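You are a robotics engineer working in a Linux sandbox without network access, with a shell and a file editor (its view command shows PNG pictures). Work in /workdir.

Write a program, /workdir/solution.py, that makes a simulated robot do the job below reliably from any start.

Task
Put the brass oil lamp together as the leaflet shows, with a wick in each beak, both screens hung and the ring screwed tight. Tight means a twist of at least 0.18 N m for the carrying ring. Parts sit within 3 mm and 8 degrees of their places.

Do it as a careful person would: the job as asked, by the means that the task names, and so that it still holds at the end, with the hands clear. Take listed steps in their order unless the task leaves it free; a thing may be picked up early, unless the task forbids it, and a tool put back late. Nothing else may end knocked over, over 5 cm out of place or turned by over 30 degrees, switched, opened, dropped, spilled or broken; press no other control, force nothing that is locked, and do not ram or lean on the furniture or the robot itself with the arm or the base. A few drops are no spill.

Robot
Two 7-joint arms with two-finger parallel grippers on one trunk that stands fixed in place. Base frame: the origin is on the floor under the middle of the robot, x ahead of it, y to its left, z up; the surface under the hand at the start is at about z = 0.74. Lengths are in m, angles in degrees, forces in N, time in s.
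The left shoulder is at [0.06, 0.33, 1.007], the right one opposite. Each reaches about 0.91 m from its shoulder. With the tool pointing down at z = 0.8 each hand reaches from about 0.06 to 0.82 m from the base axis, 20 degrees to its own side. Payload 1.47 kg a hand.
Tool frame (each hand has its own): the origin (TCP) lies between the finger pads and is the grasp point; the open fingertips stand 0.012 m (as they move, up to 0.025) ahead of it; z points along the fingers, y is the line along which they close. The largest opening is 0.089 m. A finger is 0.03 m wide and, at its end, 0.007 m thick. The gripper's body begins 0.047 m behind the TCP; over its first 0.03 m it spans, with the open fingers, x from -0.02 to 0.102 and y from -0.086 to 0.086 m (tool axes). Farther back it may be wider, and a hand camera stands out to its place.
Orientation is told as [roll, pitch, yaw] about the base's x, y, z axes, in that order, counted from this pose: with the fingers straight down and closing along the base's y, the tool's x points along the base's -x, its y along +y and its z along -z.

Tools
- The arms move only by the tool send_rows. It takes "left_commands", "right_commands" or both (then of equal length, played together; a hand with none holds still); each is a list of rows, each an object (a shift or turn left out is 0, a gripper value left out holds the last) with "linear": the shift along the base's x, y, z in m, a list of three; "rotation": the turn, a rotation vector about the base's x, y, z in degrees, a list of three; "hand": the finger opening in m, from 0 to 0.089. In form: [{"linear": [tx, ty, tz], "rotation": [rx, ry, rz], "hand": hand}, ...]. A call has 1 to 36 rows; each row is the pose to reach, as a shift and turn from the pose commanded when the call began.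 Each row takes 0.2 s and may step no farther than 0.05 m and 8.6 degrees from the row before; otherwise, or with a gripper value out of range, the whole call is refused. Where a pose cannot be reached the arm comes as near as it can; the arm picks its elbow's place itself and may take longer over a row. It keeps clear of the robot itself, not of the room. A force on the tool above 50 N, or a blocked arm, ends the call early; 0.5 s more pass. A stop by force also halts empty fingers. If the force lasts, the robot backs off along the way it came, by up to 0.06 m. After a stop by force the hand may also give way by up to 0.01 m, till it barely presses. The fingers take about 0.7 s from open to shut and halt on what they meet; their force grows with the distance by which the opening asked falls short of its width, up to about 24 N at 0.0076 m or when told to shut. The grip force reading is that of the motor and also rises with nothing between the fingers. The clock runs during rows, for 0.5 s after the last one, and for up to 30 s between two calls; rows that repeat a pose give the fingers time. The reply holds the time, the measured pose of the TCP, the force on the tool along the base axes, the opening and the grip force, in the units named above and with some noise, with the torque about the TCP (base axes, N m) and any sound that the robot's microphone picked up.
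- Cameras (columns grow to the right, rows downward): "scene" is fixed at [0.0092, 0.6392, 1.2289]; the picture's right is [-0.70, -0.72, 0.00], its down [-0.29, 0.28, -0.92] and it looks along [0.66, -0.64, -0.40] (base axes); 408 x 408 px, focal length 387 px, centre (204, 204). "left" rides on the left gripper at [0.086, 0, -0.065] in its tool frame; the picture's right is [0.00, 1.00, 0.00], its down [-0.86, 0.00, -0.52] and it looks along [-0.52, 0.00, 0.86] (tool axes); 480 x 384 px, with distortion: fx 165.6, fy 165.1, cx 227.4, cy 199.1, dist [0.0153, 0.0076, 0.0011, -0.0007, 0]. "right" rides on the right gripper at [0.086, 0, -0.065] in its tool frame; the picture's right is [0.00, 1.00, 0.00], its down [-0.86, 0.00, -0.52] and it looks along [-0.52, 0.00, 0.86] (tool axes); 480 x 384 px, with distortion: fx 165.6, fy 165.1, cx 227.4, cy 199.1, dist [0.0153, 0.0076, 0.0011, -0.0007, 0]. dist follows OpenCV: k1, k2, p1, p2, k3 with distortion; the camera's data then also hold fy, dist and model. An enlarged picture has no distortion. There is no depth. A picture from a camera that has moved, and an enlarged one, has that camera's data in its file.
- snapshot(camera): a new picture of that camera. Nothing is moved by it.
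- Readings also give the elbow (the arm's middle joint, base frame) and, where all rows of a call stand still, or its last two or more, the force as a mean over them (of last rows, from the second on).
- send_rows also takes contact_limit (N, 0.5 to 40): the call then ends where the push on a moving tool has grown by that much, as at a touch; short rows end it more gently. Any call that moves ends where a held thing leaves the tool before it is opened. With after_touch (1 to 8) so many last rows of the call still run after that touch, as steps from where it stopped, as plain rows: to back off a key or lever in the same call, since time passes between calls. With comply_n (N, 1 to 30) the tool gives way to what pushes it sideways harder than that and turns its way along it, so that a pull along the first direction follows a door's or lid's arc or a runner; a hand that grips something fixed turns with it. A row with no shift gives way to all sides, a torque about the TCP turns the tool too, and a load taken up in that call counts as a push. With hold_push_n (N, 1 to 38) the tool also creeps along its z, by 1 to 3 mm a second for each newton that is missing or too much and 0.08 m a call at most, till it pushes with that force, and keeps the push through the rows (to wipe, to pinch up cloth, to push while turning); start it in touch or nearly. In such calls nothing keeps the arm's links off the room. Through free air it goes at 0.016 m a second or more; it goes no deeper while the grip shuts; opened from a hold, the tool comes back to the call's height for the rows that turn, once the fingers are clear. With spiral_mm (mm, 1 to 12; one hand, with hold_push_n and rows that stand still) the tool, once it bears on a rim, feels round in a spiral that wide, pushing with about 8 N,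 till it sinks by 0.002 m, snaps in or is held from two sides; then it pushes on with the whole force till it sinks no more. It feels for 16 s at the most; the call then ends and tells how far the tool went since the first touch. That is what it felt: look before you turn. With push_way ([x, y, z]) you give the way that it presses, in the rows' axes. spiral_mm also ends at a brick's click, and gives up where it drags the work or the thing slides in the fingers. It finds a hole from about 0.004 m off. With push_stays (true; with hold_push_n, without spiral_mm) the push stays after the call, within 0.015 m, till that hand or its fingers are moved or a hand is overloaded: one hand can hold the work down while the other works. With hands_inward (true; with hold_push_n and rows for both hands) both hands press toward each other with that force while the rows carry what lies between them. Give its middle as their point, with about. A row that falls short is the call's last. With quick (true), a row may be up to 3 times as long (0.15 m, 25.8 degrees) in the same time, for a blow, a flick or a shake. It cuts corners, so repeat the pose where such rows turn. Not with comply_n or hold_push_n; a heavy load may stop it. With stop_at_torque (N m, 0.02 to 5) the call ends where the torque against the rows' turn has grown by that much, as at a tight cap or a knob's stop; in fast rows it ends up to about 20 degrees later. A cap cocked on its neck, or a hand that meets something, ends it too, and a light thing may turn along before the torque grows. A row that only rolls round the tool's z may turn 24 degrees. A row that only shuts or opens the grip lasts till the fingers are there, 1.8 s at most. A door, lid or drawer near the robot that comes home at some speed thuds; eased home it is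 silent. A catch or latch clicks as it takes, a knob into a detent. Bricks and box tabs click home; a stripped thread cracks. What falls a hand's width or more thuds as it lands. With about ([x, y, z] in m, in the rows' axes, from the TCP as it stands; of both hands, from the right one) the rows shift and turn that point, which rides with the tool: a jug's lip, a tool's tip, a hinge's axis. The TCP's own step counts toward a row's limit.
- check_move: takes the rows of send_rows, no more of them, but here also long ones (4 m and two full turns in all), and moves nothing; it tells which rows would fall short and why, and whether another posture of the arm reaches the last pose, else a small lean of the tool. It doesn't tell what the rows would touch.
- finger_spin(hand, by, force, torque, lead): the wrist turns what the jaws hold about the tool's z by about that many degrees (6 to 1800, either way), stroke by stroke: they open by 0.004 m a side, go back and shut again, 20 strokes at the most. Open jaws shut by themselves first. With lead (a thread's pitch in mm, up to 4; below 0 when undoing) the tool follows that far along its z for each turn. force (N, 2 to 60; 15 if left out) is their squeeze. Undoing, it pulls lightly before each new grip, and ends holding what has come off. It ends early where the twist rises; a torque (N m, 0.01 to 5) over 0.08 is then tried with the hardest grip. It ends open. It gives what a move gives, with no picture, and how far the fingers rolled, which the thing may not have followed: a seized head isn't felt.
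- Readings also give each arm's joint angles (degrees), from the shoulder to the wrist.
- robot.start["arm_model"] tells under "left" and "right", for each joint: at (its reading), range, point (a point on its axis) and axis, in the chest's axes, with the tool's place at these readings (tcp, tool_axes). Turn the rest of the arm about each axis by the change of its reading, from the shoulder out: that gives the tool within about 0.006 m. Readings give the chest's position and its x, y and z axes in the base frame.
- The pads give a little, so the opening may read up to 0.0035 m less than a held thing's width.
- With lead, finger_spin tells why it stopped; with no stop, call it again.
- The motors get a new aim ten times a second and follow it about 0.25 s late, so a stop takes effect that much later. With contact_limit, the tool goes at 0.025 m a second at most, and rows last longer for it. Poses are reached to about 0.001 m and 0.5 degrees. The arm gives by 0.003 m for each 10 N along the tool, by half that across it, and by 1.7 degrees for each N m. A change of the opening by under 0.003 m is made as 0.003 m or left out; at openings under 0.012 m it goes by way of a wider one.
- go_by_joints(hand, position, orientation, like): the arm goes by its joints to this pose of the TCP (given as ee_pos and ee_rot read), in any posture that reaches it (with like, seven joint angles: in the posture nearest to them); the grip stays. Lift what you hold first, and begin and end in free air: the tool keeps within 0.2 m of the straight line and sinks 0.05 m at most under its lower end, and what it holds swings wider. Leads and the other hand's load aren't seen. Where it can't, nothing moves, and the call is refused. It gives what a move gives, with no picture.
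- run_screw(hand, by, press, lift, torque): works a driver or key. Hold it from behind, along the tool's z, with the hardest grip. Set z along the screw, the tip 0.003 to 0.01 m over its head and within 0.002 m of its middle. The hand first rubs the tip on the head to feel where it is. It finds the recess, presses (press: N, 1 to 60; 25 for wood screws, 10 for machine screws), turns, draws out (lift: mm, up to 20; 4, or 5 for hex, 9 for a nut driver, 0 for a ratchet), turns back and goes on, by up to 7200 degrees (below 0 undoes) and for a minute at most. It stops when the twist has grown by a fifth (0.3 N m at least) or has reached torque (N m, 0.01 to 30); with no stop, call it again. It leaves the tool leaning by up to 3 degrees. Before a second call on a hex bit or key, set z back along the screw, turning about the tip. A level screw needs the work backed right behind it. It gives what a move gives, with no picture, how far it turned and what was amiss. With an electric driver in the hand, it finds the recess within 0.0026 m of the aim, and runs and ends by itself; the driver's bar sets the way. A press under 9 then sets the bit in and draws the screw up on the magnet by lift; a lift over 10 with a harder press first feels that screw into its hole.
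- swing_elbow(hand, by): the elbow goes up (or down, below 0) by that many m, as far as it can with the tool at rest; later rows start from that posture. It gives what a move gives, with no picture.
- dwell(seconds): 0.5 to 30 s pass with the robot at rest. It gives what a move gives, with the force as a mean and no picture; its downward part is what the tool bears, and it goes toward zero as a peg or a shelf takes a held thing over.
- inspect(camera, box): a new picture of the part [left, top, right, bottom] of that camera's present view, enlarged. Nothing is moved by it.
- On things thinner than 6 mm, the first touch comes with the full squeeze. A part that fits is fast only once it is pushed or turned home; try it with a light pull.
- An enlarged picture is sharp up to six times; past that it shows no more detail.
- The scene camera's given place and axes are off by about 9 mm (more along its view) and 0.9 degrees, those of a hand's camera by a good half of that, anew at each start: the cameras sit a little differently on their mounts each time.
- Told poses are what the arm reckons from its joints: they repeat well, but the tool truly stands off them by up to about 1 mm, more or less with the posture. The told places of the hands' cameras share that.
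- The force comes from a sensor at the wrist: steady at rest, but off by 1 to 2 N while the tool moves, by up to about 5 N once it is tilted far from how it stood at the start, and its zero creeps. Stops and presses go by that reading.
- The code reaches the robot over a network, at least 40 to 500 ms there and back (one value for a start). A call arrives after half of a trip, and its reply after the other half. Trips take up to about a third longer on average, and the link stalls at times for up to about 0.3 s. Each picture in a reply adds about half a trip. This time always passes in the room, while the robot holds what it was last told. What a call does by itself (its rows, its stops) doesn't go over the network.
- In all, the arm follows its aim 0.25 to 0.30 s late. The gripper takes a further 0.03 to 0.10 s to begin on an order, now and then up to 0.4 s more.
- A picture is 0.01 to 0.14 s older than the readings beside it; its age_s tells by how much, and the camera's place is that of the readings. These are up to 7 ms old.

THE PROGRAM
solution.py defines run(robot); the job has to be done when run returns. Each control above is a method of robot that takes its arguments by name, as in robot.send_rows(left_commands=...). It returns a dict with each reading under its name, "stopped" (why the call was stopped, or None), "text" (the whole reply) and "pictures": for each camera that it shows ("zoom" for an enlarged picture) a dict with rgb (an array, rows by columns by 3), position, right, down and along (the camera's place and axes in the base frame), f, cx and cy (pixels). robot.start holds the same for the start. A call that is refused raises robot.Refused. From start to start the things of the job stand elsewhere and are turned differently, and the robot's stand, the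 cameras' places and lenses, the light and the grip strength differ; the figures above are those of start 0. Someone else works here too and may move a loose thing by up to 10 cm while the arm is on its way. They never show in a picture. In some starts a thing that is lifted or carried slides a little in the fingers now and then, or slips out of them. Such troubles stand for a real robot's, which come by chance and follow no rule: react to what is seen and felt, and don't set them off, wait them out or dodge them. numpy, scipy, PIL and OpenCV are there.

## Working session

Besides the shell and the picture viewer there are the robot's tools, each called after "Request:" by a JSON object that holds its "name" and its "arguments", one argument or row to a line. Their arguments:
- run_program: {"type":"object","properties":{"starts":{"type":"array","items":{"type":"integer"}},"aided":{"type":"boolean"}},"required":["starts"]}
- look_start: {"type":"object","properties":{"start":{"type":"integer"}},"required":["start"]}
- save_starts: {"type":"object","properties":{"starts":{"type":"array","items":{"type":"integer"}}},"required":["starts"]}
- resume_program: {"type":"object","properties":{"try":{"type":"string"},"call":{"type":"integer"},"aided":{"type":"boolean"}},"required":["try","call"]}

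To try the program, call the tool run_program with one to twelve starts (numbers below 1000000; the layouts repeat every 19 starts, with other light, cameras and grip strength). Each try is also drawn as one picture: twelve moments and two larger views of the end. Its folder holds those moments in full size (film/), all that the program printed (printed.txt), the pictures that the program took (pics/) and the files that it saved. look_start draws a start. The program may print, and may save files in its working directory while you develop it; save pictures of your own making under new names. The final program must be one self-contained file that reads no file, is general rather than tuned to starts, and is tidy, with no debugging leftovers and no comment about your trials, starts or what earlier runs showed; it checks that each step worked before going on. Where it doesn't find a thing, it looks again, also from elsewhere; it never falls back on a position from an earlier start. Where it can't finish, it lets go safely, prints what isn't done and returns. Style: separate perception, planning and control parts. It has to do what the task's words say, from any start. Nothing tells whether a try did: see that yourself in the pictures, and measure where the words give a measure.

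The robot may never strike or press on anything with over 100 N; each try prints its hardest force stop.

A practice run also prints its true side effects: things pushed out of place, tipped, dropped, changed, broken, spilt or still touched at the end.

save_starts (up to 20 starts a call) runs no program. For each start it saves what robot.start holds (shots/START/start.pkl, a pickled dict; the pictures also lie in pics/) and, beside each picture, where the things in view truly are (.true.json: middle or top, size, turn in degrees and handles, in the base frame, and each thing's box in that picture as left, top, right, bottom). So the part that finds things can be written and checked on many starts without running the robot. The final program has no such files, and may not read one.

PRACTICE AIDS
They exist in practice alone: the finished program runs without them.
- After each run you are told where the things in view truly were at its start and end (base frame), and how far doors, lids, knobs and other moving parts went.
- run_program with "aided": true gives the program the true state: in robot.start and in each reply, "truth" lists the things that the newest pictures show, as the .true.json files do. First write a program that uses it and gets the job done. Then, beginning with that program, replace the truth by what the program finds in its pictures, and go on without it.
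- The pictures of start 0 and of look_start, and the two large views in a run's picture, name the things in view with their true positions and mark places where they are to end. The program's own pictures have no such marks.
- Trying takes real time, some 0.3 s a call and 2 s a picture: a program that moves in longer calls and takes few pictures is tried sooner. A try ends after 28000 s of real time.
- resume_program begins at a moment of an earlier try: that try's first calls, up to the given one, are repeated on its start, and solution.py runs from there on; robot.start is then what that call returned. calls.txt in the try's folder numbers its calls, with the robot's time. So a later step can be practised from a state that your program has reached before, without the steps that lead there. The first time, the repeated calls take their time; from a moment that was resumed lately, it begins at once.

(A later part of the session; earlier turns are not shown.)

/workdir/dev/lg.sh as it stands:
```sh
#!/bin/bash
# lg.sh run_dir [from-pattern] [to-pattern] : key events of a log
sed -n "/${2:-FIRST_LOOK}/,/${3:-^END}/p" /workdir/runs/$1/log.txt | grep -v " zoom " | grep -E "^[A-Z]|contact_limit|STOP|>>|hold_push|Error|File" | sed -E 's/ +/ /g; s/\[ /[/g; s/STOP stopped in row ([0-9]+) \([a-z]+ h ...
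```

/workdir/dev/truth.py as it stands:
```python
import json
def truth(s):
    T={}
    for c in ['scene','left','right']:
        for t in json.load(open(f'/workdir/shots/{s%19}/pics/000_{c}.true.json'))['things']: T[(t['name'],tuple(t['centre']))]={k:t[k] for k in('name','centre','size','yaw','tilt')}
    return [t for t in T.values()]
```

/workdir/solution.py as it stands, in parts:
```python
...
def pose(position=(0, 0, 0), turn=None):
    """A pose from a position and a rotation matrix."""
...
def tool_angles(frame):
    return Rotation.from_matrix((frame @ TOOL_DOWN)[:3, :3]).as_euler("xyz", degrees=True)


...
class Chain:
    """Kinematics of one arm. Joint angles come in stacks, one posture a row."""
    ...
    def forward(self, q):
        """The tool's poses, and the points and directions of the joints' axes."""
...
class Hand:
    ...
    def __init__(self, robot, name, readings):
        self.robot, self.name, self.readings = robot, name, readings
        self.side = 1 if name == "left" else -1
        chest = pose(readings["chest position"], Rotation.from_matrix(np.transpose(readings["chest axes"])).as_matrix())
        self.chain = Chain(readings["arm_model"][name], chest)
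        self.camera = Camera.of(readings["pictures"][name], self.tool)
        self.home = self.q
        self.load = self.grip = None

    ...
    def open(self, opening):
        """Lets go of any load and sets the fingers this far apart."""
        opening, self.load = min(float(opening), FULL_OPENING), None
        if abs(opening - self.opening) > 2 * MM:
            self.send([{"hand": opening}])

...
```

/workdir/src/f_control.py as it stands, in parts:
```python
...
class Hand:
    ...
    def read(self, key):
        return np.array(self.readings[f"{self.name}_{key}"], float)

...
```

```bash
cd /workdir && for s in 0 1 2 3; do echo "== $s"; grep -B5 -m 12 -E "^MISHAP in (pick|put_on|pass_over|make_room|take_stock|mount_next|unload|put_down)" runs/018_start$s/log.txt | grep -B5 -E "MISHAP.*(get where|refused|wick holder does)" | grep -v zoom | sed -E 's/ +/ /g' | cut -c1-260; done
```

```text
== 0
 61 t120 r rows n=10 P[739.7 -50.2 966.4] F[ -0.1 0.1 -11.4] T[-5. -2. 1.] g6.8 
 62 t126 r rows n=24 P[465.4 30. 965.5] F[ 0.1 0.1 -11.4] T[-5. 4. 2.] g6.8 
 63 t130 r rows n=19 contact_limit=10 P[465. 30.2 930.7] F[-2.2 -1.2 -2.9] T[-5. 3. 3.] g6.8 
 64 t133 r rows n=1 P[463.9 28.8 930.2] F[ 0.1 0.1 -0.1] T[-3. -2. 1.] g22.4 
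 65 t135 r rows n=6 P[ 466.7 29.5 1009.7] F[ 0. 0. -0.2] T[-2. -2. 2.] g22.4 
MISHAP in make_room the right hand did not get where it was sent
--
 103 t196 l rows n=14 contact_limit=4 P[858.1 81.8 789.6] F[ 0.8 -0.2 0.3] T[ 2. 13. 3.] g39.6 
 104 t197 l rows n=1 P[858.2 81.7 789.8] F[ 0.8 -0.6 0.6] T[ 5. 13. 3.] g22.8 
 105 t200 l rows n=9 P[858.8 81.3 876.2] F[ 0.8 -0.8 -1.1] T[10. 13. 7.] g22.8 
PUT_ON <left grip [] cost 0.1 at [479.9 34.6 829.8] z[-0.6 -0.1 -0.8]> 
 106 t200 l joints dq [ 0.5 49.7 -5.5 -29.8 -24.8 -61.1 -122.7] P[858.8 81.3 876.2] F[ 0.8 -0.8 -1.1] T[10. 13. 7.] g22.8 
MISHAP in put_on the left arm refused a move (it found no way there; nothing moved)
MISHAP in mount_next the left arm refused a move (it found no way there; nothing moved)
== 1
LOCATE#35 holder d[-0.6 0.1 -0.1] r[-0. -0. 0.] s1.00/9 | foot [-0.1 -0.1] | font -0.1 
 201 t400 l rows n=3 P[406.3 -36.8 931.3] F[-0.7 -0.2 -0.4] T[ 2. -11. 0.] g11.5 
 202 t402 l rows n=10 contact_limit=4.5 P[406.4 -36.7 914.1] F[-0.7 -0.6 2.9] T[ 0. -9. 2.] g11.5 
 203 t405 l rows n=8 P[406.4 -36.5 950.6] F[-0.8 -0.2 -0.6] T[ 2. -13. 0.] g11.5 
MISHAP in put_on the wick holder does not go into its seat
MISHAP in mount_next the wick holder does not go into its seat
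== 2
CONFIRM foot True d[-0.5 1. 0. ] r[ 0. -0. 0.4]
 56 t95 r rows n=12 contact_limit=4 P[715.4 -74. 929.7] F[0.3 1.5 0.4] T[-21. 5. -7.] g22.4 
 57 t96 r rows n=1 P[715.6 -74.5 929.7] F[0.5 0.2 0.4] T[-22. 6. -4.] g6.8 
 58 t98 r rows n=3 P[715.2 -74.8 936.3] F[ -0.1 1.2 -12.3] T[-21. 4. -8.] g6.8 
MISHAP in make_room the right hand did not get where it was sent
--
CONFIRM foot True d[ 0.4 -2.6 0. ] r[-0. -0. -0.9]
 98 t161 r rows n=14 contact_limit=4 P[787.5 -42.4 926.4] F[0.9 1.7 0.3] T[-14. 10. -19.] g22.8 
 99 t162 r rows n=1 P[788.1 -40.9 926.8] F[3.9 3.6 0.4] T[-19. 13. -18.] g6.8 
 100 t164 r rows n=3 P[787.5 -42.5 934.1] F[ 1.1 2.4 -12.3] T[-16. 17. -28.] g6.8 
MISHAP in make_room the right hand did not get where it was sent
--
CONFIRM foot True d[ 0.2 0.2 -0. ] r[ 0. -0. 0.4]
 142 t230 r rows n=12 contact_limit=4 P[788.6 -44.1 938.2] F[0.8 2. 0.4] T[-19. 10. -22.] g23.2 
 143 t231 r rows n=1 P[788.7 -43.2 938.6] F[2. 3.8 0.7] T[-40. 23. -17.] g6.8 
 144 t232 r rows n=3 P[788.5 -44.2 945.3] F[ 0.7 1.8 -11.4] T[-16. 14. -18.] g6.8 
MISHAP in make_room the right hand did not get where it was sent
--
LOCATE#94 holder d[-0.1 0. -0. ] r[-0. -0. 0.] s1.00/11 | foot [-0.2 -0.2] | font 0.2 
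 371 t608 r rows n=3 P[543.1 42.5 931.3] F[0.2 0.1 0. ] T[-3. 4. 2.] g12.0 
 372 t611 r rows n=10 contact_limit=4.5 P[543.7 43.4 914.1] F[1.6 1.5 2.8] T[-4. 2. 2.] g12.0 
 373 t613 r rows n=8 P[543.5 43.1 950.1] F[ 0. 0.3 -0.5] T[-6. 1. 2.] g12.0 
MISHAP in put_on the wick holder does not go into its seat
MISHAP in mount_next the wick holder does not go into its seat
--
 561 t894 r rows n=1 P[ 555.3 -249.3 766. ] F[-0.8 0.3 2.6] T[-7. -1. 2.] g40.8 
 562 t897 r rows n=9 P[ 554.4 -249.7 850.5] F[-0.2 0.3 -0.7] T[-4. -1. 2.] g40.8 
PASS_OVER right 
 563 t902 r joints dq [ 4.2 -0. -4.1 0.2 -0.2 -0.1 0.1] P[ 549.8 -96.2 1290.4] F[ 0. 1.5 -0.5] T[-19. 0. -8.] g40.8 
 564 t902 r joints dq [-39. -39.6 6.3 -18.2 69.7 31.5 194.9] P[ 549.8 -96.2 1290.4] F[ 0. 1.5 -0.5] T[-19. 0. -8.] g40.8 
MISHAP in pass_over the right arm refused a move (it found no way there; nothing moved)
MISHAP in mount_next the right arm refused a move (it found no way there; nothing moved)
--
 618 t994 r joints P[ 544.6 -122.6 1100.2] F[0.7 1.7 0.1] T[-17. 10. -14.] g48.8 
 619 t998 r joints P[ 309.7 -379.1 1109.8] F[-0.1 0.7 0.1] T[-11. 0. 0.] g48.8 
 620 t999 r rows n=1 P[ 309.8 -379.1 1109.7] F[-0.1 0.6 0.1] T[-10. -1. 0.] g88.8 
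PUT_ON <left grip [] cost 0.0 at [ 504.4 12.4 1002. ] z[ 0. 0. -1.]> 
 621 t999 l joints dq [ -75. 41.3 40.1 52.5 5.1 -44. -167.5] P[495.4 266.5 855.3] F[-0.4 -0.4 0.2] T[ 1. -4. -4.] g6.8 
MISHAP in put_on the left arm refused a move (it found no way there; nothing moved)
MISHAP in mount_next the left arm refused a move (it found no way there; nothing moved)
== 3
```

```bash
cd /workdir && sed -n 100,110p runs/018_start0/calls.txt | cut -c1-330; sed -n 560,567p runs/018_start2/calls.txt | cut -c1-330;  sed -n 619,623p runs/018_start2/calls.txt | cut -c1-330
```

```text
100 188.8 s inspect
101 192.0 s send_rows
102 192.2 s inspect
103 195.9 s send_rows
104 197.2 s send_rows
105 199.7 s send_rows
106 203.5 s go_by_joints
107 205.8 s go_by_joints
108 210.8 s send_rows
109 212.0 s send_rows
110 213.7 s send_rows
560 892.6 s send_rows
561 894.2 s send_rows
562 896.6 s send_rows
563 902.1 s go_by_joints
564 905.3 s go_by_joints
565 910.4 s send_rows
566 911.4 s send_rows
567 913.1 s send_rows
619 999.2 s send_rows
620 1002.3 s go_by_joints
621 1003.9 s go_by_joints
622 1005.4 s go_by_joints
623 1010.7 s send_rows
```

```bash
cd /workdir && cat > dev/mkexp.sh <<'EOF'
#!/bin/bash
# mkexp.sh START exp.py : solution.py = src + model of START + exp.py (for resume experiments)
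cd /workdir
python3 - "$1" > /tmp/model.py <<'PY'
import pickle,sys
st=pickle.load(open(f'/workdir/shots/{sys.argv[1]}/start.pkl','rb'))
print('_ST=',repr({k:st[k] for k in ('arm_model','chest position','chest axes')}))
PY
cat $(ls src/*.py | LC_ALL=C sort) /tmp/model.py $2 > solution.py; python3 -m py_compile solution.py; rm -rf __pycache__
EOF
chmod +x dev/mkexp.sh
cat > /tmp/e1.py <<'EOF'
np.set_printoptions(precision=1, suppress=True, linewidth=250)
def run(robot):
    r=dict(robot.start); name='left'
    ch=Chain(_ST['arm_model'][name],pose(_ST['chest position']))
    q0=np.radians(r[name+'_joint angles']); q1=q0-np.radians([0.5,49.7,-5.5,-29.8,-24.8,-61.1,-122.7])
    way=np.linspace(q0,q1,9); T=ch.forward(way)[0]
    print(np.degrees(q0),np.degrees(q1)); print(T[:,:3,3]*1000)
    def go(q,like=True):
        t=ch.forward(q)[0][0]
        try:
            k=dict(like=np.degrees(q).tolist()) if like else {}
            a=robot.go_by_joints(hand=name,position=t[:3,3].tolist(),orientation=tool_angles(t).tolist(),**k); print('ok',np.array(a[name+'_joint angles'])-np.degrees(q),a['time']); return True
        except robot.Refused as e: print('refused',e); return False
    if not go(q1):
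        go(way[4]); go(q1)
EOF
dev/mkexp.sh 0 /tmp/e1.py
```

```text
(no output)
```

Request:
{"name": "resume_program", "arguments": {
  "try": "018_start0",
  "call": 105
}}

```text
start 0: the program ran to its end; ended at 200 s after 3 calls; force stops 0; side effects: ol baluster is still touched; picture: runs/019_start0/film.png
truly, at the start (base frame, m): lamp foot middle [0.744, -0.048, 0.844], turned -88.0 degrees; lamp baluster middle [0.87, 0.082, 0.759], turned 124.0 degrees; drip dish middle [0.667, 0.102, 0.75], turned -98.0 degrees; brass bead middle [0.64, -0.112, 0.75], turned 13.0 degrees; oil font middle [0.484, 0.035, 0.755], turned 56.0 degrees; wick holder middle [0.618, -0.514, 0.757], turned -165.0 degrees; wick holder middle [0.728, -0.139, 0.757], turned -88.0 degrees; wick holder middle [0.444, -0.466, 0.747], turned 17.0 degrees; wick holder middle [0.761, -0.381, 0.757], turned -130.0 degrees; domed cover middle [0.618, 0.414, 0.753], turned -74.0 degrees; screen arm middle [0.661, -0.472, 0.751], turned 175.0 degrees; lamp screen middle [0.555, -0.11, 0.746], turned 170.0 degrees; lamp screen middle [0.541, -0.205, 0.746], turned 154.0 degrees; carrying ring middle [0.601, -0.318, 0.748], turned 21.0 degrees; wick stand middle [0.46, -0.34, 0.753], turned -99.0 degrees; screen rest middle [0.687, -0.3, 0.772], turned -90.0 degrees
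truly, at the end (base frame, m): lamp foot middle [0.47, 0.032, 0.845], turned -89.0 degrees; lamp baluster middle [0.871, 0.082, 0.845], turned 124.0 degrees; drip dish middle [0.667, 0.102, 0.75], turned -98.0 degrees; brass bead middle [0.64, -0.112, 0.75], turned 13.0 degrees; oil font middle [0.51, 0.239, 0.755], turned 120.0 degrees; wick holder middle [0.618, -0.514, 0.757], turned -165.0 degrees; wick holder middle [0.728, -0.139, 0.757], turned -88.0 degrees; wick holder middle [0.444, -0.466, 0.747], turned 17.0 degrees; wick holder middle [0.761, -0.381, 0.757], turned -130.0 degrees; domed cover middle [0.618, 0.414, 0.753], turned -74.0 degrees; screen arm middle [0.661, -0.472, 0.751], turned 175.0 degrees; lamp screen middle [0.555, -0.11, 0.746], turned 170.0 degrees; lamp screen middle [0.541, -0.205, 0.746], turned 154.0 degrees; carrying ring middle [0.601, -0.318, 0.748], turned 21.0 degrees; leaflet middle [0.96, -0.295, 0.873], turned -90.0 degrees; wick stand middle [0.46, -0.34, 0.753], turned -99.0 degrees
[  22.5   66.3   -6.2   43.1  -16.1   38.4 -143.5] [ 22.   16.6  -0.7  72.9   8.7  99.5 -20.8]
[[ 858.3   81.1  876. ]
 [ 836.2   91.4  904.1]
 [ 807.3   98.5  931.8]
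 [ 772.1  102.8  959.4]
 [ 731.3  104.9  987.1]
 [ 685.3  105.5 1015.1]
 [ 634.8  105.4 1043.4]
 [ 580.4  105.8 1071.9]
 [ 522.9  107.3 1100.4]]
refused it found no way there; nothing moved
refused it found no way there; nothing moved
refused it found no way there; nothing moved
```

```bash
cd /workdir && grep -A9 " 106 t200" runs/018_start0/log.txt | cut -c1-200; grep -A9 " 564 t902" runs/018_start2/log.txt | cut -c1-200;  grep -A9 " 621 t999" runs/018_start2/log.txt | cut -c1-200
```

```text
  106 t200 l joints dq [   0.5   49.7   -5.5  -29.8  -24.8  -61.1 -122.7] P[858.8  81.3 876.2] F[ 0.8 -0.8 -1.1] T[10. 13.  7.] g22.8 
MISHAP in put_on the left arm refused a move (it found no way there; nothing moved)
MISHAP in mount_next the left arm refused a move (it found no way there; nothing moved)
UNLOAD left 
PUT_DOWN <left grip [] cost 0.0 at [520.5 388.8 789.8] z[-0.6 -0.  -0.8]> 
  107 t204 l joints  P[731.7 297.1 830.6] F[ 0.5 -0.2 -0.9] T[4. 6. 2.] g22.0 
  108 t206 l joints  P[520.8 388.5 865.4] F[ 0.2  0.  -0.8] T[ 1. -4.  1.] g22.0 
  109 t211 l rows n=23 contact_limit=3 P[520.2 389.  790.7] F[ 0.1 -0.1  0.7] T[ 2. -8.  1.] g22.0 STOP stopped in row 22 (left hand): the force on the tool changed by as much as was asked; the comman
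  110 t212 l rows n=1 P[520.2 389.  790.7] F[ 0.1 -0.1  0.7] T[ 3. -6.  1.] g40.4 
  111 t214 l rows n=5 P[520.3 389.2 864.4] F[0.  0.  0.3] T[ 2. -3.  0.] g40.4 
  564 t902 r joints dq [-39.  -39.6   6.3 -18.2  69.7  31.5 194.9] P[ 549.8  -96.2 1290.4] F[ 0.   1.5 -0.5] T[-19.   0.  -8.] g40.8 
MISHAP in pass_over the right arm refused a move (it found no way there; nothing moved)
MISHAP in mount_next the right arm refused a move (it found no way there; nothing moved)
UNLOAD right 
PUT_DOWN <right grip [] cost 0.0 at [ 527.2 -194.   766. ] z[-0.  0. -1.]> 
  565 t905 r joints  P[ 526.8 -193.6  841.7] F[-0.1  0.5 -0.8] T[-7.  0.  2.] g40.8 
  566 t910 r rows n=23 contact_limit=3 P[ 527.5 -193.9  766.1] F[0.1 0.2 0.2] T[-2.  3.  2.] g40.8 STOP stopped in row 22 (right hand): the force on the tool changed by as much as was asked; the comma
  567 t911 r rows n=1 P[ 527.5 -193.9  766.1] F[0.2 0.1 0.1] T[-2.  4.  2.] g56.8 
  568 t913 r rows n=5 P[ 527.2 -193.9  840.9] F[-0.2  0.3  0. ] T[-5. -1.  1.] g56.8 
  569 t913 r zoom [178, 148, 273, 224] 
  621 t999 l joints dq [ -75.    41.3   40.1   52.5    5.1  -44.  -167.5] P[495.4 266.5 855.3] F[-0.4 -0.4  0.2] T[ 1. -4. -4.] g6.8 
MISHAP in put_on the left arm refused a move (it found no way there; nothing moved)
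MISHAP in mount_next the left arm refused a move (it found no way there; nothing moved)
UNLOAD left 
PUT_DOWN <left grip [] cost 0.0 at [496. 376. 806.] z[-0.  0. -1.]> 
  622 t1002 l joints  P[447.8 300.3 823.7] F[ 0.2 -0.5  0.5] T[ 5. -8. -9.] g6.8 
  623 t1004 l joints  P[448.3 344.5 939.6] F[ 0.6  0.1 -0.3] T[-1. -2.  0.] g6.8 
  624 t1005 l joints dq [-24.6  -0.   24.6   0.1  -0.2   0.    0.2] P[495.6 375.5 880.7] F[ 0.6 -0.1 -0.5] T[ 2.  7. -1.] g6.8 
  625 t1011 l rows n=23 contact_limit=3 P[496.4 376.5 806.6] F[0.4 0.2 0.4] T[ 1.  8. -1.] g6.8 STOP stopped in row 23 (left hand): the force on the tool changed by as much as was asked; the commanded
  626 t1012 l rows n=1 P[496.4 376.5 806.6] F[ 0.6 -0.1  0.2] T[3. 7. 0.] g22.4 
```

```bash
cd /workdir && python3 - <<'EOF'
s=open('/tmp/e1.py').read()
s=s[:s.index("    if not go(q1):")].replace("; print(T[:,:3,3]*1000)","")+'''    for k in (8,6,4,3,2,1):
        print(k,end=' ')
        if go(way[k]): break
    else: print('nolike'); go(way[4],False)
    print('again'); go(q1)
    print('nolike'); go(q1,False)
'''
open('/tmp/e1.py','w').write(s)
EOF
dev/mkexp.sh 0 /tmp/e1.py
```

```text
(no output)
```

Request:
{"name": "resume_program", "arguments": {
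  "try": "018_start0",
  "call": 105
}}

```text
start 0: the program ran to its end; ended at 206 s after 6 calls; force stops 0; side effects: ol baluster is still touched; picture: runs/020_start0/film.png
truly, at the start (base frame, m): lamp foot middle [0.744, -0.048, 0.844], turned -88.0 degrees; lamp baluster middle [0.87, 0.082, 0.759], turned 124.0 degrees; drip dish middle [0.667, 0.102, 0.75], turned -98.0 degrees; brass bead middle [0.64, -0.112, 0.75], turned 13.0 degrees; oil font middle [0.484, 0.035, 0.755], turned 56.0 degrees; wick holder middle [0.618, -0.514, 0.757], turned -165.0 degrees; wick holder middle [0.728, -0.139, 0.757], turned -88.0 degrees; wick holder middle [0.444, -0.466, 0.747], turned 17.0 degrees; wick holder middle [0.761, -0.381, 0.757], turned -130.0 degrees; domed cover middle [0.618, 0.414, 0.753], turned -74.0 degrees; screen arm middle [0.661, -0.472, 0.751], turned 175.0 degrees; lamp screen middle [0.555, -0.11, 0.746], turned 170.0 degrees; lamp screen middle [0.541, -0.205, 0.746], turned 154.0 degrees; carrying ring middle [0.601, -0.318, 0.748], turned 21.0 degrees; wick stand middle [0.46, -0.34, 0.753], turned -99.0 degrees; screen rest middle [0.687, -0.3, 0.772], turned -90.0 degrees
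truly, at the end (base frame, m): lamp foot middle [0.47, 0.032, 0.845], turned -89.0 degrees; lamp baluster middle [0.523, 0.099, 1.068], turned -112.0 degrees; drip dish middle [0.667, 0.102, 0.75], turned -98.0 degrees; brass bead middle [0.64, -0.112, 0.75], turned 13.0 degrees; oil font middle [0.51, 0.239, 0.755], turned 120.0 degrees; wick holder middle [0.618, -0.514, 0.757], turned -165.0 degrees; wick holder middle [0.728, -0.139, 0.757], turned -88.0 degrees; wick holder middle [0.444, -0.466, 0.747], turned 17.0 degrees; wick holder middle [0.761, -0.381, 0.757], turned -130.0 degrees; domed cover middle [0.618, 0.414, 0.753], turned -74.0 degrees; screen arm middle [0.661, -0.472, 0.751], turned 175.0 degrees; lamp screen middle [0.555, -0.11, 0.746], turned 170.0 degrees; lamp screen middle [0.541, -0.205, 0.746], turned 154.0 degrees; carrying ring middle [0.601, -0.318, 0.748], turned 21.0 degrees; wick stand middle [0.46, -0.34, 0.753], turned -99.0 degrees
[  22.5   66.3   -6.2   43.1  -16.1   38.4 -143.5] [ 22.   16.6  -0.7  72.9   8.7  99.5 -20.8]
8 refused it found no way there; nothing moved
6 refused it found no way there; nothing moved
4 refused it found no way there; nothing moved
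3 ok [-0.2  0.1  0.5 -0.4 -0.6  0.5  0.4] 202.2
again
ok [ 0.2  0.  -0.3  0.   0.1  0.   0.1] 204.7
nolike
ok [ 0.2  0.  -0.2  0.   0.1  0.1  0. ] 205.7
```

```bash
cd /workdir && cat dev/lib.py && python3 - <<'EOF'
import pickle
d=pickle.load(open('/workdir/runs/018_start3/log.pkl','rb'))
for n,v in d['views'].items():
    if 478<n<520 and v['truth']:
        print(n,[(t['name'].split()[-1],t.get('middle'),t.get('size')) for t in v['truth'] if ('screen' in t['name'] and 'rest' not in t['name']) and t['middle'][2]>.85][:3])
print(v['truth'][0])
EOF
```

```text
import pickle,re,time,sys,glob,os
os.chdir('/workdir')
for f in sorted(glob.glob('src/*.py')): exec(compile(open(f).read(),f,'exec'))
np.set_printoptions(precision=2,suppress=True,linewidth=200)
exec(open('dev/truth.py').read())
def survey(s):
    L=pickle.load(open(f'runs/01{3+(s>9)}_start{s}/log.pkl','rb')); cams={e['hand']:Camera.of(e['pic'],e['tool']) for e in L[:2]}
    B=hand_boxes(.089); bl=lambda e:(e['tool']@B[0][:-2],B[1][:-2]+MM)
    W=[View([e['pic']],cams[e['hand']],bl(e)) for e in L[:2]]
    for v in W: learn_table_colour(v)
    return W,[View([a['pic'],b['pic']],cams[a['hand']],bl(a)) for a,b in zip(L[2::2],L[3::2])],cams
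def overlay(v,things,scene=None,reach=3,flip=True,scale=1):
    im=cv2.resize(v.rgb,None,fx=scale,fy=scale,interpolation=cv2.INTER_CUBIC)
    for t in things:
        e=trace(t,v,*surroundings(t,v,scene or things),spacing=3)
        if e is None: continue
        seek(e,v,t.shape.colour,reach)
        for p,o,w in zip(e.pixels,e.offsets,e.weights):
            q=np.round((p+.5)*scale-.5).astype(int); im[q[1]:q[1]+scale,q[0]:q[0]+scale]=(0,255,0) if w>.5 and abs(o)<1.5 else (255,0,255)
    return im[::-1,::-1] if flip else im
def wire(v,th,K=1,im=None):
    im=cv2.resize(v.rgb,None,fx=K,fy=K,interpolation=cv2.INTER_CUBIC) if im is None else im
    for t in th:
        if not v.may_show(t): continue
        px,hs=v.hulls(t.shape,t.frame); px=(px+.5)*K-.5
        for h in hs.values(): cv2.polylines(im,[np.round(np.clip(px[h],-1e4,1e4)*8).astype(np.int32)],True,(0,255,255),1,cv2.LINE_AA,3)
    return im
def sheet(ims,cols,out='v/a.png'):
    ims=list(ims); h=max(i.shape[0] for i in ims); w=max(i.shape[1] for i in ims)
    ims=[np.pad(i,((0,h-i.shape[0]),(0,w-i.shape[1]),(0,0))) for i in ims]; ims+=[ims[0]*0]*(-len(ims)%cols)
    cv2.imwrite(out,np.vstack([np.hstack(ims[i:i+cols]) for i in range(0,len(ims),cols)])[...,::-1])
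def crop(v,P,half,size=240,th=()):
    px,d=v.project(np.array(P)); r=half*v.f/d; k=size/2/r
    import copy; u=copy.copy(v); u.f=v.f*k; u.centre=(v.centre-px)*k+size/2; u.size=np.array([size,size])
    u.rgb=cv2.warpAffine(v.rgb,np.array([[k,0,size/2-k*px[0]],[0,k,size/2-k*px[1]]]),(size,size),flags=cv2.INTER_CUBIC)
    return wire(u,th)[::-1,::-1]
KIND={'lamp foot':FOOT,'lamp baluster':BALUSTER,'drip dish':DISH,'brass bead':BEAD,'oil font':FONT,'wick holder':WICK,'domed cover':COVER,'screen arm':ARM,'wick stand':STAND,'screen rest':REST,'carrying ring':RING,'lamp screen':SCREEN}
def tilt_of(t): return np.degrees(np.arccos(np.clip(t.frame[2,2],-1,1)))
NAMED={s.name:s for s in (*STOCK,LEAFLET)}
def saved(s):
    W,V,cams=survey(s); d=pickle.load(open(f'dev/scene{s}.pkl','rb'))
    for h,c in cams.items(): c.correction=d['corr'][h]
    return V,[Thing(NAMED[n],f) for n,f in d['things']],Table(**d['table'])
NAMED[UNSEEN.name]=UNSEEN
def load_run(name):
    import copy
    d=pickle.load(open(f'runs/{name}/log.pkl','rb')); cams={}
    def view(n,shared=False):
        e=d['views'][n]; v=View.__new__(View); v.rgb=cv2.imdecode(e['rgb'],1); v.told,v.f,v.centre,v.size,v.blinds=(e[k] for k in('told','f','centre','size','blinds'))
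        c=Camera(**copy.deepcopy(e['camera'])); last=[x for x in d['views'].values() if x['hand']==e['hand']][-1]['camera']
        if c.table_colour is None: c.table_colour=last['table_colour']
        v.camera=cams.setdefault(e['hand'],Camera(**copy.deepcopy(last))) if shared else c; v.hand=e['hand']; v.truth=e['truth']; v.n=n; v.tool=e['tool']; return v
    return d,view,cams
def as_things(l): return [Thing(NAMED[n],f.copy()) for n,f in l]Traceback (most recent call last):
  File "<stdin>", line 5, in <module>
KeyError: 'middle'
```

```bash
cd /workdir && python3 - <<'EOF'
import pickle
d=pickle.load(open('/workdir/runs/018_start3/log.pkl','rb'))
first=True
for n,v in d['views'].items():
    if 478<n<540 and v['truth']:
        if first: print(v['truth'][0]); first=False
        print(n,[(t['name'].split()[-1],[x for k,x in t.items() if k.startswith('mid')],t.get('size')) for t in v['truth'] if ('screen' in t['name'] and 'rest' not in t['name'])][:3])
EOF
```

```text
{'name': 'lamp foot', 'centre': [0.425, -0.027, 0.844], 'size': [0.124, 0.124, 0.209], 'yaw': -152.0, 'tilt': 0, 'foot_top_z': [0.74, 0.949]}
479 [('arm', [], [0.159, 0.021, 0.022]), ('screen', [], [0.019, 0.048, 0.068]), ('screen', [], [0.019, 0.048, 0.068])]
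484 [('arm', [], [0.159, 0.021, 0.022]), ('screen', [], [0.019, 0.048, 0.068]), ('screen', [], [0.019, 0.048, 0.068])]
485 [('arm', [], [0.159, 0.021, 0.022]), ('screen', [], [0.019, 0.048, 0.068]), ('screen', [], [0.019, 0.048, 0.068])]
488 [('arm', [], [0.159, 0.021, 0.022]), ('screen', [], [0.019, 0.048, 0.068]), ('screen', [], [0.019, 0.048, 0.068])]
490 [('arm', [], [0.159, 0.021, 0.022]), ('screen', [], [0.019, 0.048, 0.068]), ('screen', [], [0.019, 0.048, 0.068])]
498 [('arm', [], [0.159, 0.021, 0.022]), ('screen', [], [0.019, 0.048, 0.068]), ('screen', [], [0.019, 0.048, 0.068])]
499 [('arm', [], [0.159, 0.021, 0.022]), ('screen', [], [0.019, 0.048, 0.068]), ('screen', [], [0.019, 0.048, 0.068])]
501 [('arm', [], [0.159, 0.021, 0.022]), ('screen', [], [0.019, 0.048, 0.068]), ('screen', [], [0.019, 0.048, 0.068])]
502 [('arm', [], [0.159, 0.021, 0.022]), ('screen', [], [0.019, 0.048, 0.068]), ('screen', [], [0.019, 0.048, 0.068])]
506 [('arm', [], [0.159, 0.021, 0.022]), ('screen', [], [0.019, 0.048, 0.068]), ('screen', [], [0.019, 0.048, 0.068])]
507 [('arm', [], [0.159, 0.021, 0.022]), ('screen', [], [0.019, 0.048, 0.068]), ('screen', [], [0.019, 0.048, 0.068])]
509 [('arm', [], [0.159, 0.021, 0.022]), ('screen', [], [0.019, 0.048, 0.068]), ('screen', [], [0.019, 0.048, 0.068])]
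510 [('arm', [], [0.159, 0.021, 0.022]), ('screen', [], [0.019, 0.048, 0.068]), ('screen', [], [0.019, 0.048, 0.068])]
516 [('arm', [], [0.159, 0.021, 0.022]), ('screen', [], [0.019, 0.048, 0.068]), ('screen', [], [0.019, 0.048, 0.068])]
517 [('arm', [], [0.159, 0.021, 0.022]), ('screen', [], [0.019, 0.048, 0.068]), ('screen', [], [0.019, 0.048, 0.068])]
521 [('arm', [], [0.159, 0.021, 0.022]), ('screen', [], [0.019, 0.048, 0.068]), ('screen', [], [0.019, 0.048, 0.068])]
523 [('arm', [], [0.159, 0.021, 0.022]), ('screen', [], [0.019, 0.048, 0.068]), ('screen', [], [0.019, 0.048, 0.068])]
532 [('arm', [], [0.159, 0.021, 0.022]), ('screen', [], [0.019, 0.048, 0.068]), ('screen', [], [0.019, 0.048, 0.068])]
533 [('arm', [], [0.159, 0.021, 0.022]), ('screen', [], [0.019, 0.048, 0.068]), ('screen', [], [0.019, 0.048, 0.068])]
```

```bash
cd /workdir && cat > dev/tr.py <<'EOF'
# tr.py run pattern [from to]: changes of the truth of things whose name holds pattern, over the logged views
import pickle,sys,re
d=pickle.load(open(f'/workdir/runs/{sys.argv[1]}/log.pkl','rb')); lo,hi=map(int,sys.argv[3:5]) if len(sys.argv)>4 else (0,1e9); last=set()
for n,v in d['views'].items():
    if lo<=n<=hi and v['truth']:
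        now=[f"{t['name'].split()[-1]}{[round(x*1000) for x in t['centre']]}y{t.get('yaw'):.0f}t{t.get('tilt')}".replace(' ','') for t in v['truth'] if re.search(sys.argv[2],t['name']) and 'centre' in t]
        new=[x for x in now if x not in last]; last|=set(now)
        if new: print(n,*new)
EOF
python3 dev/tr.py 018_start3 "screen arm|lamp screen" 470 600; python3 dev/tr.py 018_start2 "screen arm|lamp screen" 500 730
```

```text
475 arm[425,-26,925]y-51t0 screen[375,35,952]y129t1 screen[730,-381,758]y85t133
478 screen[376,35,939]y128t1
484 arm[425,-27,925]y-51t3 screen[376,34,913]y129t7
498 screen[472,-86,948]y-51t0
501 screen[472,-89,939]y-54t0
502 screen[472,-89,939]y-53t0
506 arm[425,-27,925]y-53t3 screen[378,35,913]y127t7 screen[471,-89,953]y-54t0
509 screen[471,-90,939]y-55t0
516 arm[425,-26,925]y-55t0 screen[380,37,916]y125t5 screen[470,-90,916]y-55t5
597 screen[380,38,916]y125t5 screen[469,-91,916]y-55t5
503 arm[504,11,925]y128t0 screen[699,-380,746]y168t67 screen[392,-67,746]y-109t67
513 screen[456,73,953]y128t1
514 screen[455,73,953]y128t1
516 screen[455,74,938]y128t1
521 screen[456,73,952]y128t0
524 screen[456,74,938]y128t1
530 arm[504,12,925]y128t3 screen[456,72,913]y128t7
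542 screen[553,-48,952]y-52t2
545 screen[551,-48,940]y-53t3
546 screen[551,-48,941]y-53t3
552 arm[504,12,925]y127t0 screen[552,-50,916]y-53t5 screen[457,74,916]y127t5
724 arm[505,12,925]y127t0 screen[552,-51,916]y-53t5 screen[458,74,916]y127t5
```

```bash
cd /workdir; stat -c '%w | %y %n' runs/018_start*/log.txt; tail -qn1 runs/018_start*/log.txt; du -sh runs; df -h . | tail -1; dev/lg.sh 018_start3 "MOUNT_NEXT carry" | tail -32
```

```text
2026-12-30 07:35:02.075324942 +0000 | 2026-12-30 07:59:06.768348614 +0000 runs/018_start0/log.txt
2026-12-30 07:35:02.123324940 +0000 | 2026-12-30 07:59:32.735776094 +0000 runs/018_start1/log.txt
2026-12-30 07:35:02.035324944 +0000 | 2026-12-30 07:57:39.000709161 +0000 runs/018_start2/log.txt
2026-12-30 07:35:01.871324951 +0000 | 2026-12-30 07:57:59.769074896 +0000 runs/018_start3/log.txt
END cpu 81 calls 855
END cpu 90 calls 818
END cpu 87 calls 727
END cpu 84 calls 600
1.3G	runs
/dev/vda        252G  2.7G   79G   4% /
MOUNT_NEXT carrying ring
PICK <right grip [3] cost 0.0 at [574.5 -498.1 765.3] z[0 0 -1]> 
CONFIRM carrying ring True d[0 -0.5 0 ] r[0 0 -0.1]
 522 t888 r n=11 c4 P[575 -498.9 803.4] F[0.7 0.4 -0.2] T[-6 10 0] g56.7 
CONFIRM carrying ring True d[0.1 0 0 ]
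 524 t891 r n=12 c4 P[574.2 -498.5 765.9] F[0.7 0.6 -0.3] T[-8 11 0] g56.7 
PASS_OVER right 
 535 t912 l n=14 c4 P[415.1 -155.4 925.9] F[-0.5 -0.3 -1 ] T[-1 -7 1] g22.0 
PUT_ON <left grip [] cost 0.0 at [425.8 -26.8 1003.1] z[0 0 -1]> 
LOCATE#102 ring d[0.6 -0.3 0.1] r[-0.1 -0.2 0 ] s0.93/147 | foot [-1.8 0.5] | font -0.1 | arm 0.2 
LOCATE#103 ring d[-0.1 0 -0.4] r[0 -0.1 0 ] s0.90/130 | foot [0.3 -0.1] | font -0.0 | arm 0.1 
 549 t930 l n=10 c4.5 P[424.7 -26.1 1007 ] F[-0.2 -0.6 -0.3] T[3 -6 -2] g6.6 TOUCH 5
SCREW_DOWN left 
 550 t935 l n=23 hold_push_n=3 stop_at_torque=0.12 P[425 -27 1006.4] F[1.7 -2.1 2.1] T[-12 -13 1] g6.6 
 555 t948 l n=23 hold_push_n=3 stop_at_torque=0.12 P[425.3 -27.5 1001.8] F[-0.1 -2.7 3.4] T[-11 -26 1] g6.6 
 560 t962 l n=23 hold_push_n=3 stop_at_torque=0.12 P[425.2 -27.3 1002.1] F[-0.4 -3.8 3 ] T[-11 -6 1] g6.6 
 565 t974 l n=23 hold_push_n=3 stop_at_torque=0.12 P[425 -27.3 1001.9] F[3.2 0.3 2.9] T[-12 -22 0] g6.6 
 570 t986 l n=23 hold_push_n=3 stop_at_torque=0.12 P[424.8 -27.3 1001.8] F[0.4 -2.3 3.6] T[-11 -9 0] g6.6 
 575 t998 l n=23 hold_push_n=3 stop_at_torque=0.12 P[425 -27.1 1002.8] F[-0.2 -1.4 3.1] T[7 0 1] g6.6 
 580 t1009 l n=23 hold_push_n=3 stop_at_torque=0.12 P[424.6 -27.1 1002.4] F[0.7 -0.4 4.1] T[11 3 0] g6.6 
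 585 t1022 l n=23 hold_push_n=3 stop_at_torque=0.12 P[425.4 -27.8 1002.5] F[0.2 -0.5 0.2] T[0 -6 -13] g6.6 STOP stopped in row 23 (left hand): the torque grew by the amount asked; the comman
LAMP#104 | foot [0.7 0.3] | font -0.4 | arm -0.2 
SEATED carrying ring True d[-0.9 0.6 -0.1] r[-2.3 -0.9 0.2] s0.89/289
END cpu 84 calls 600
```

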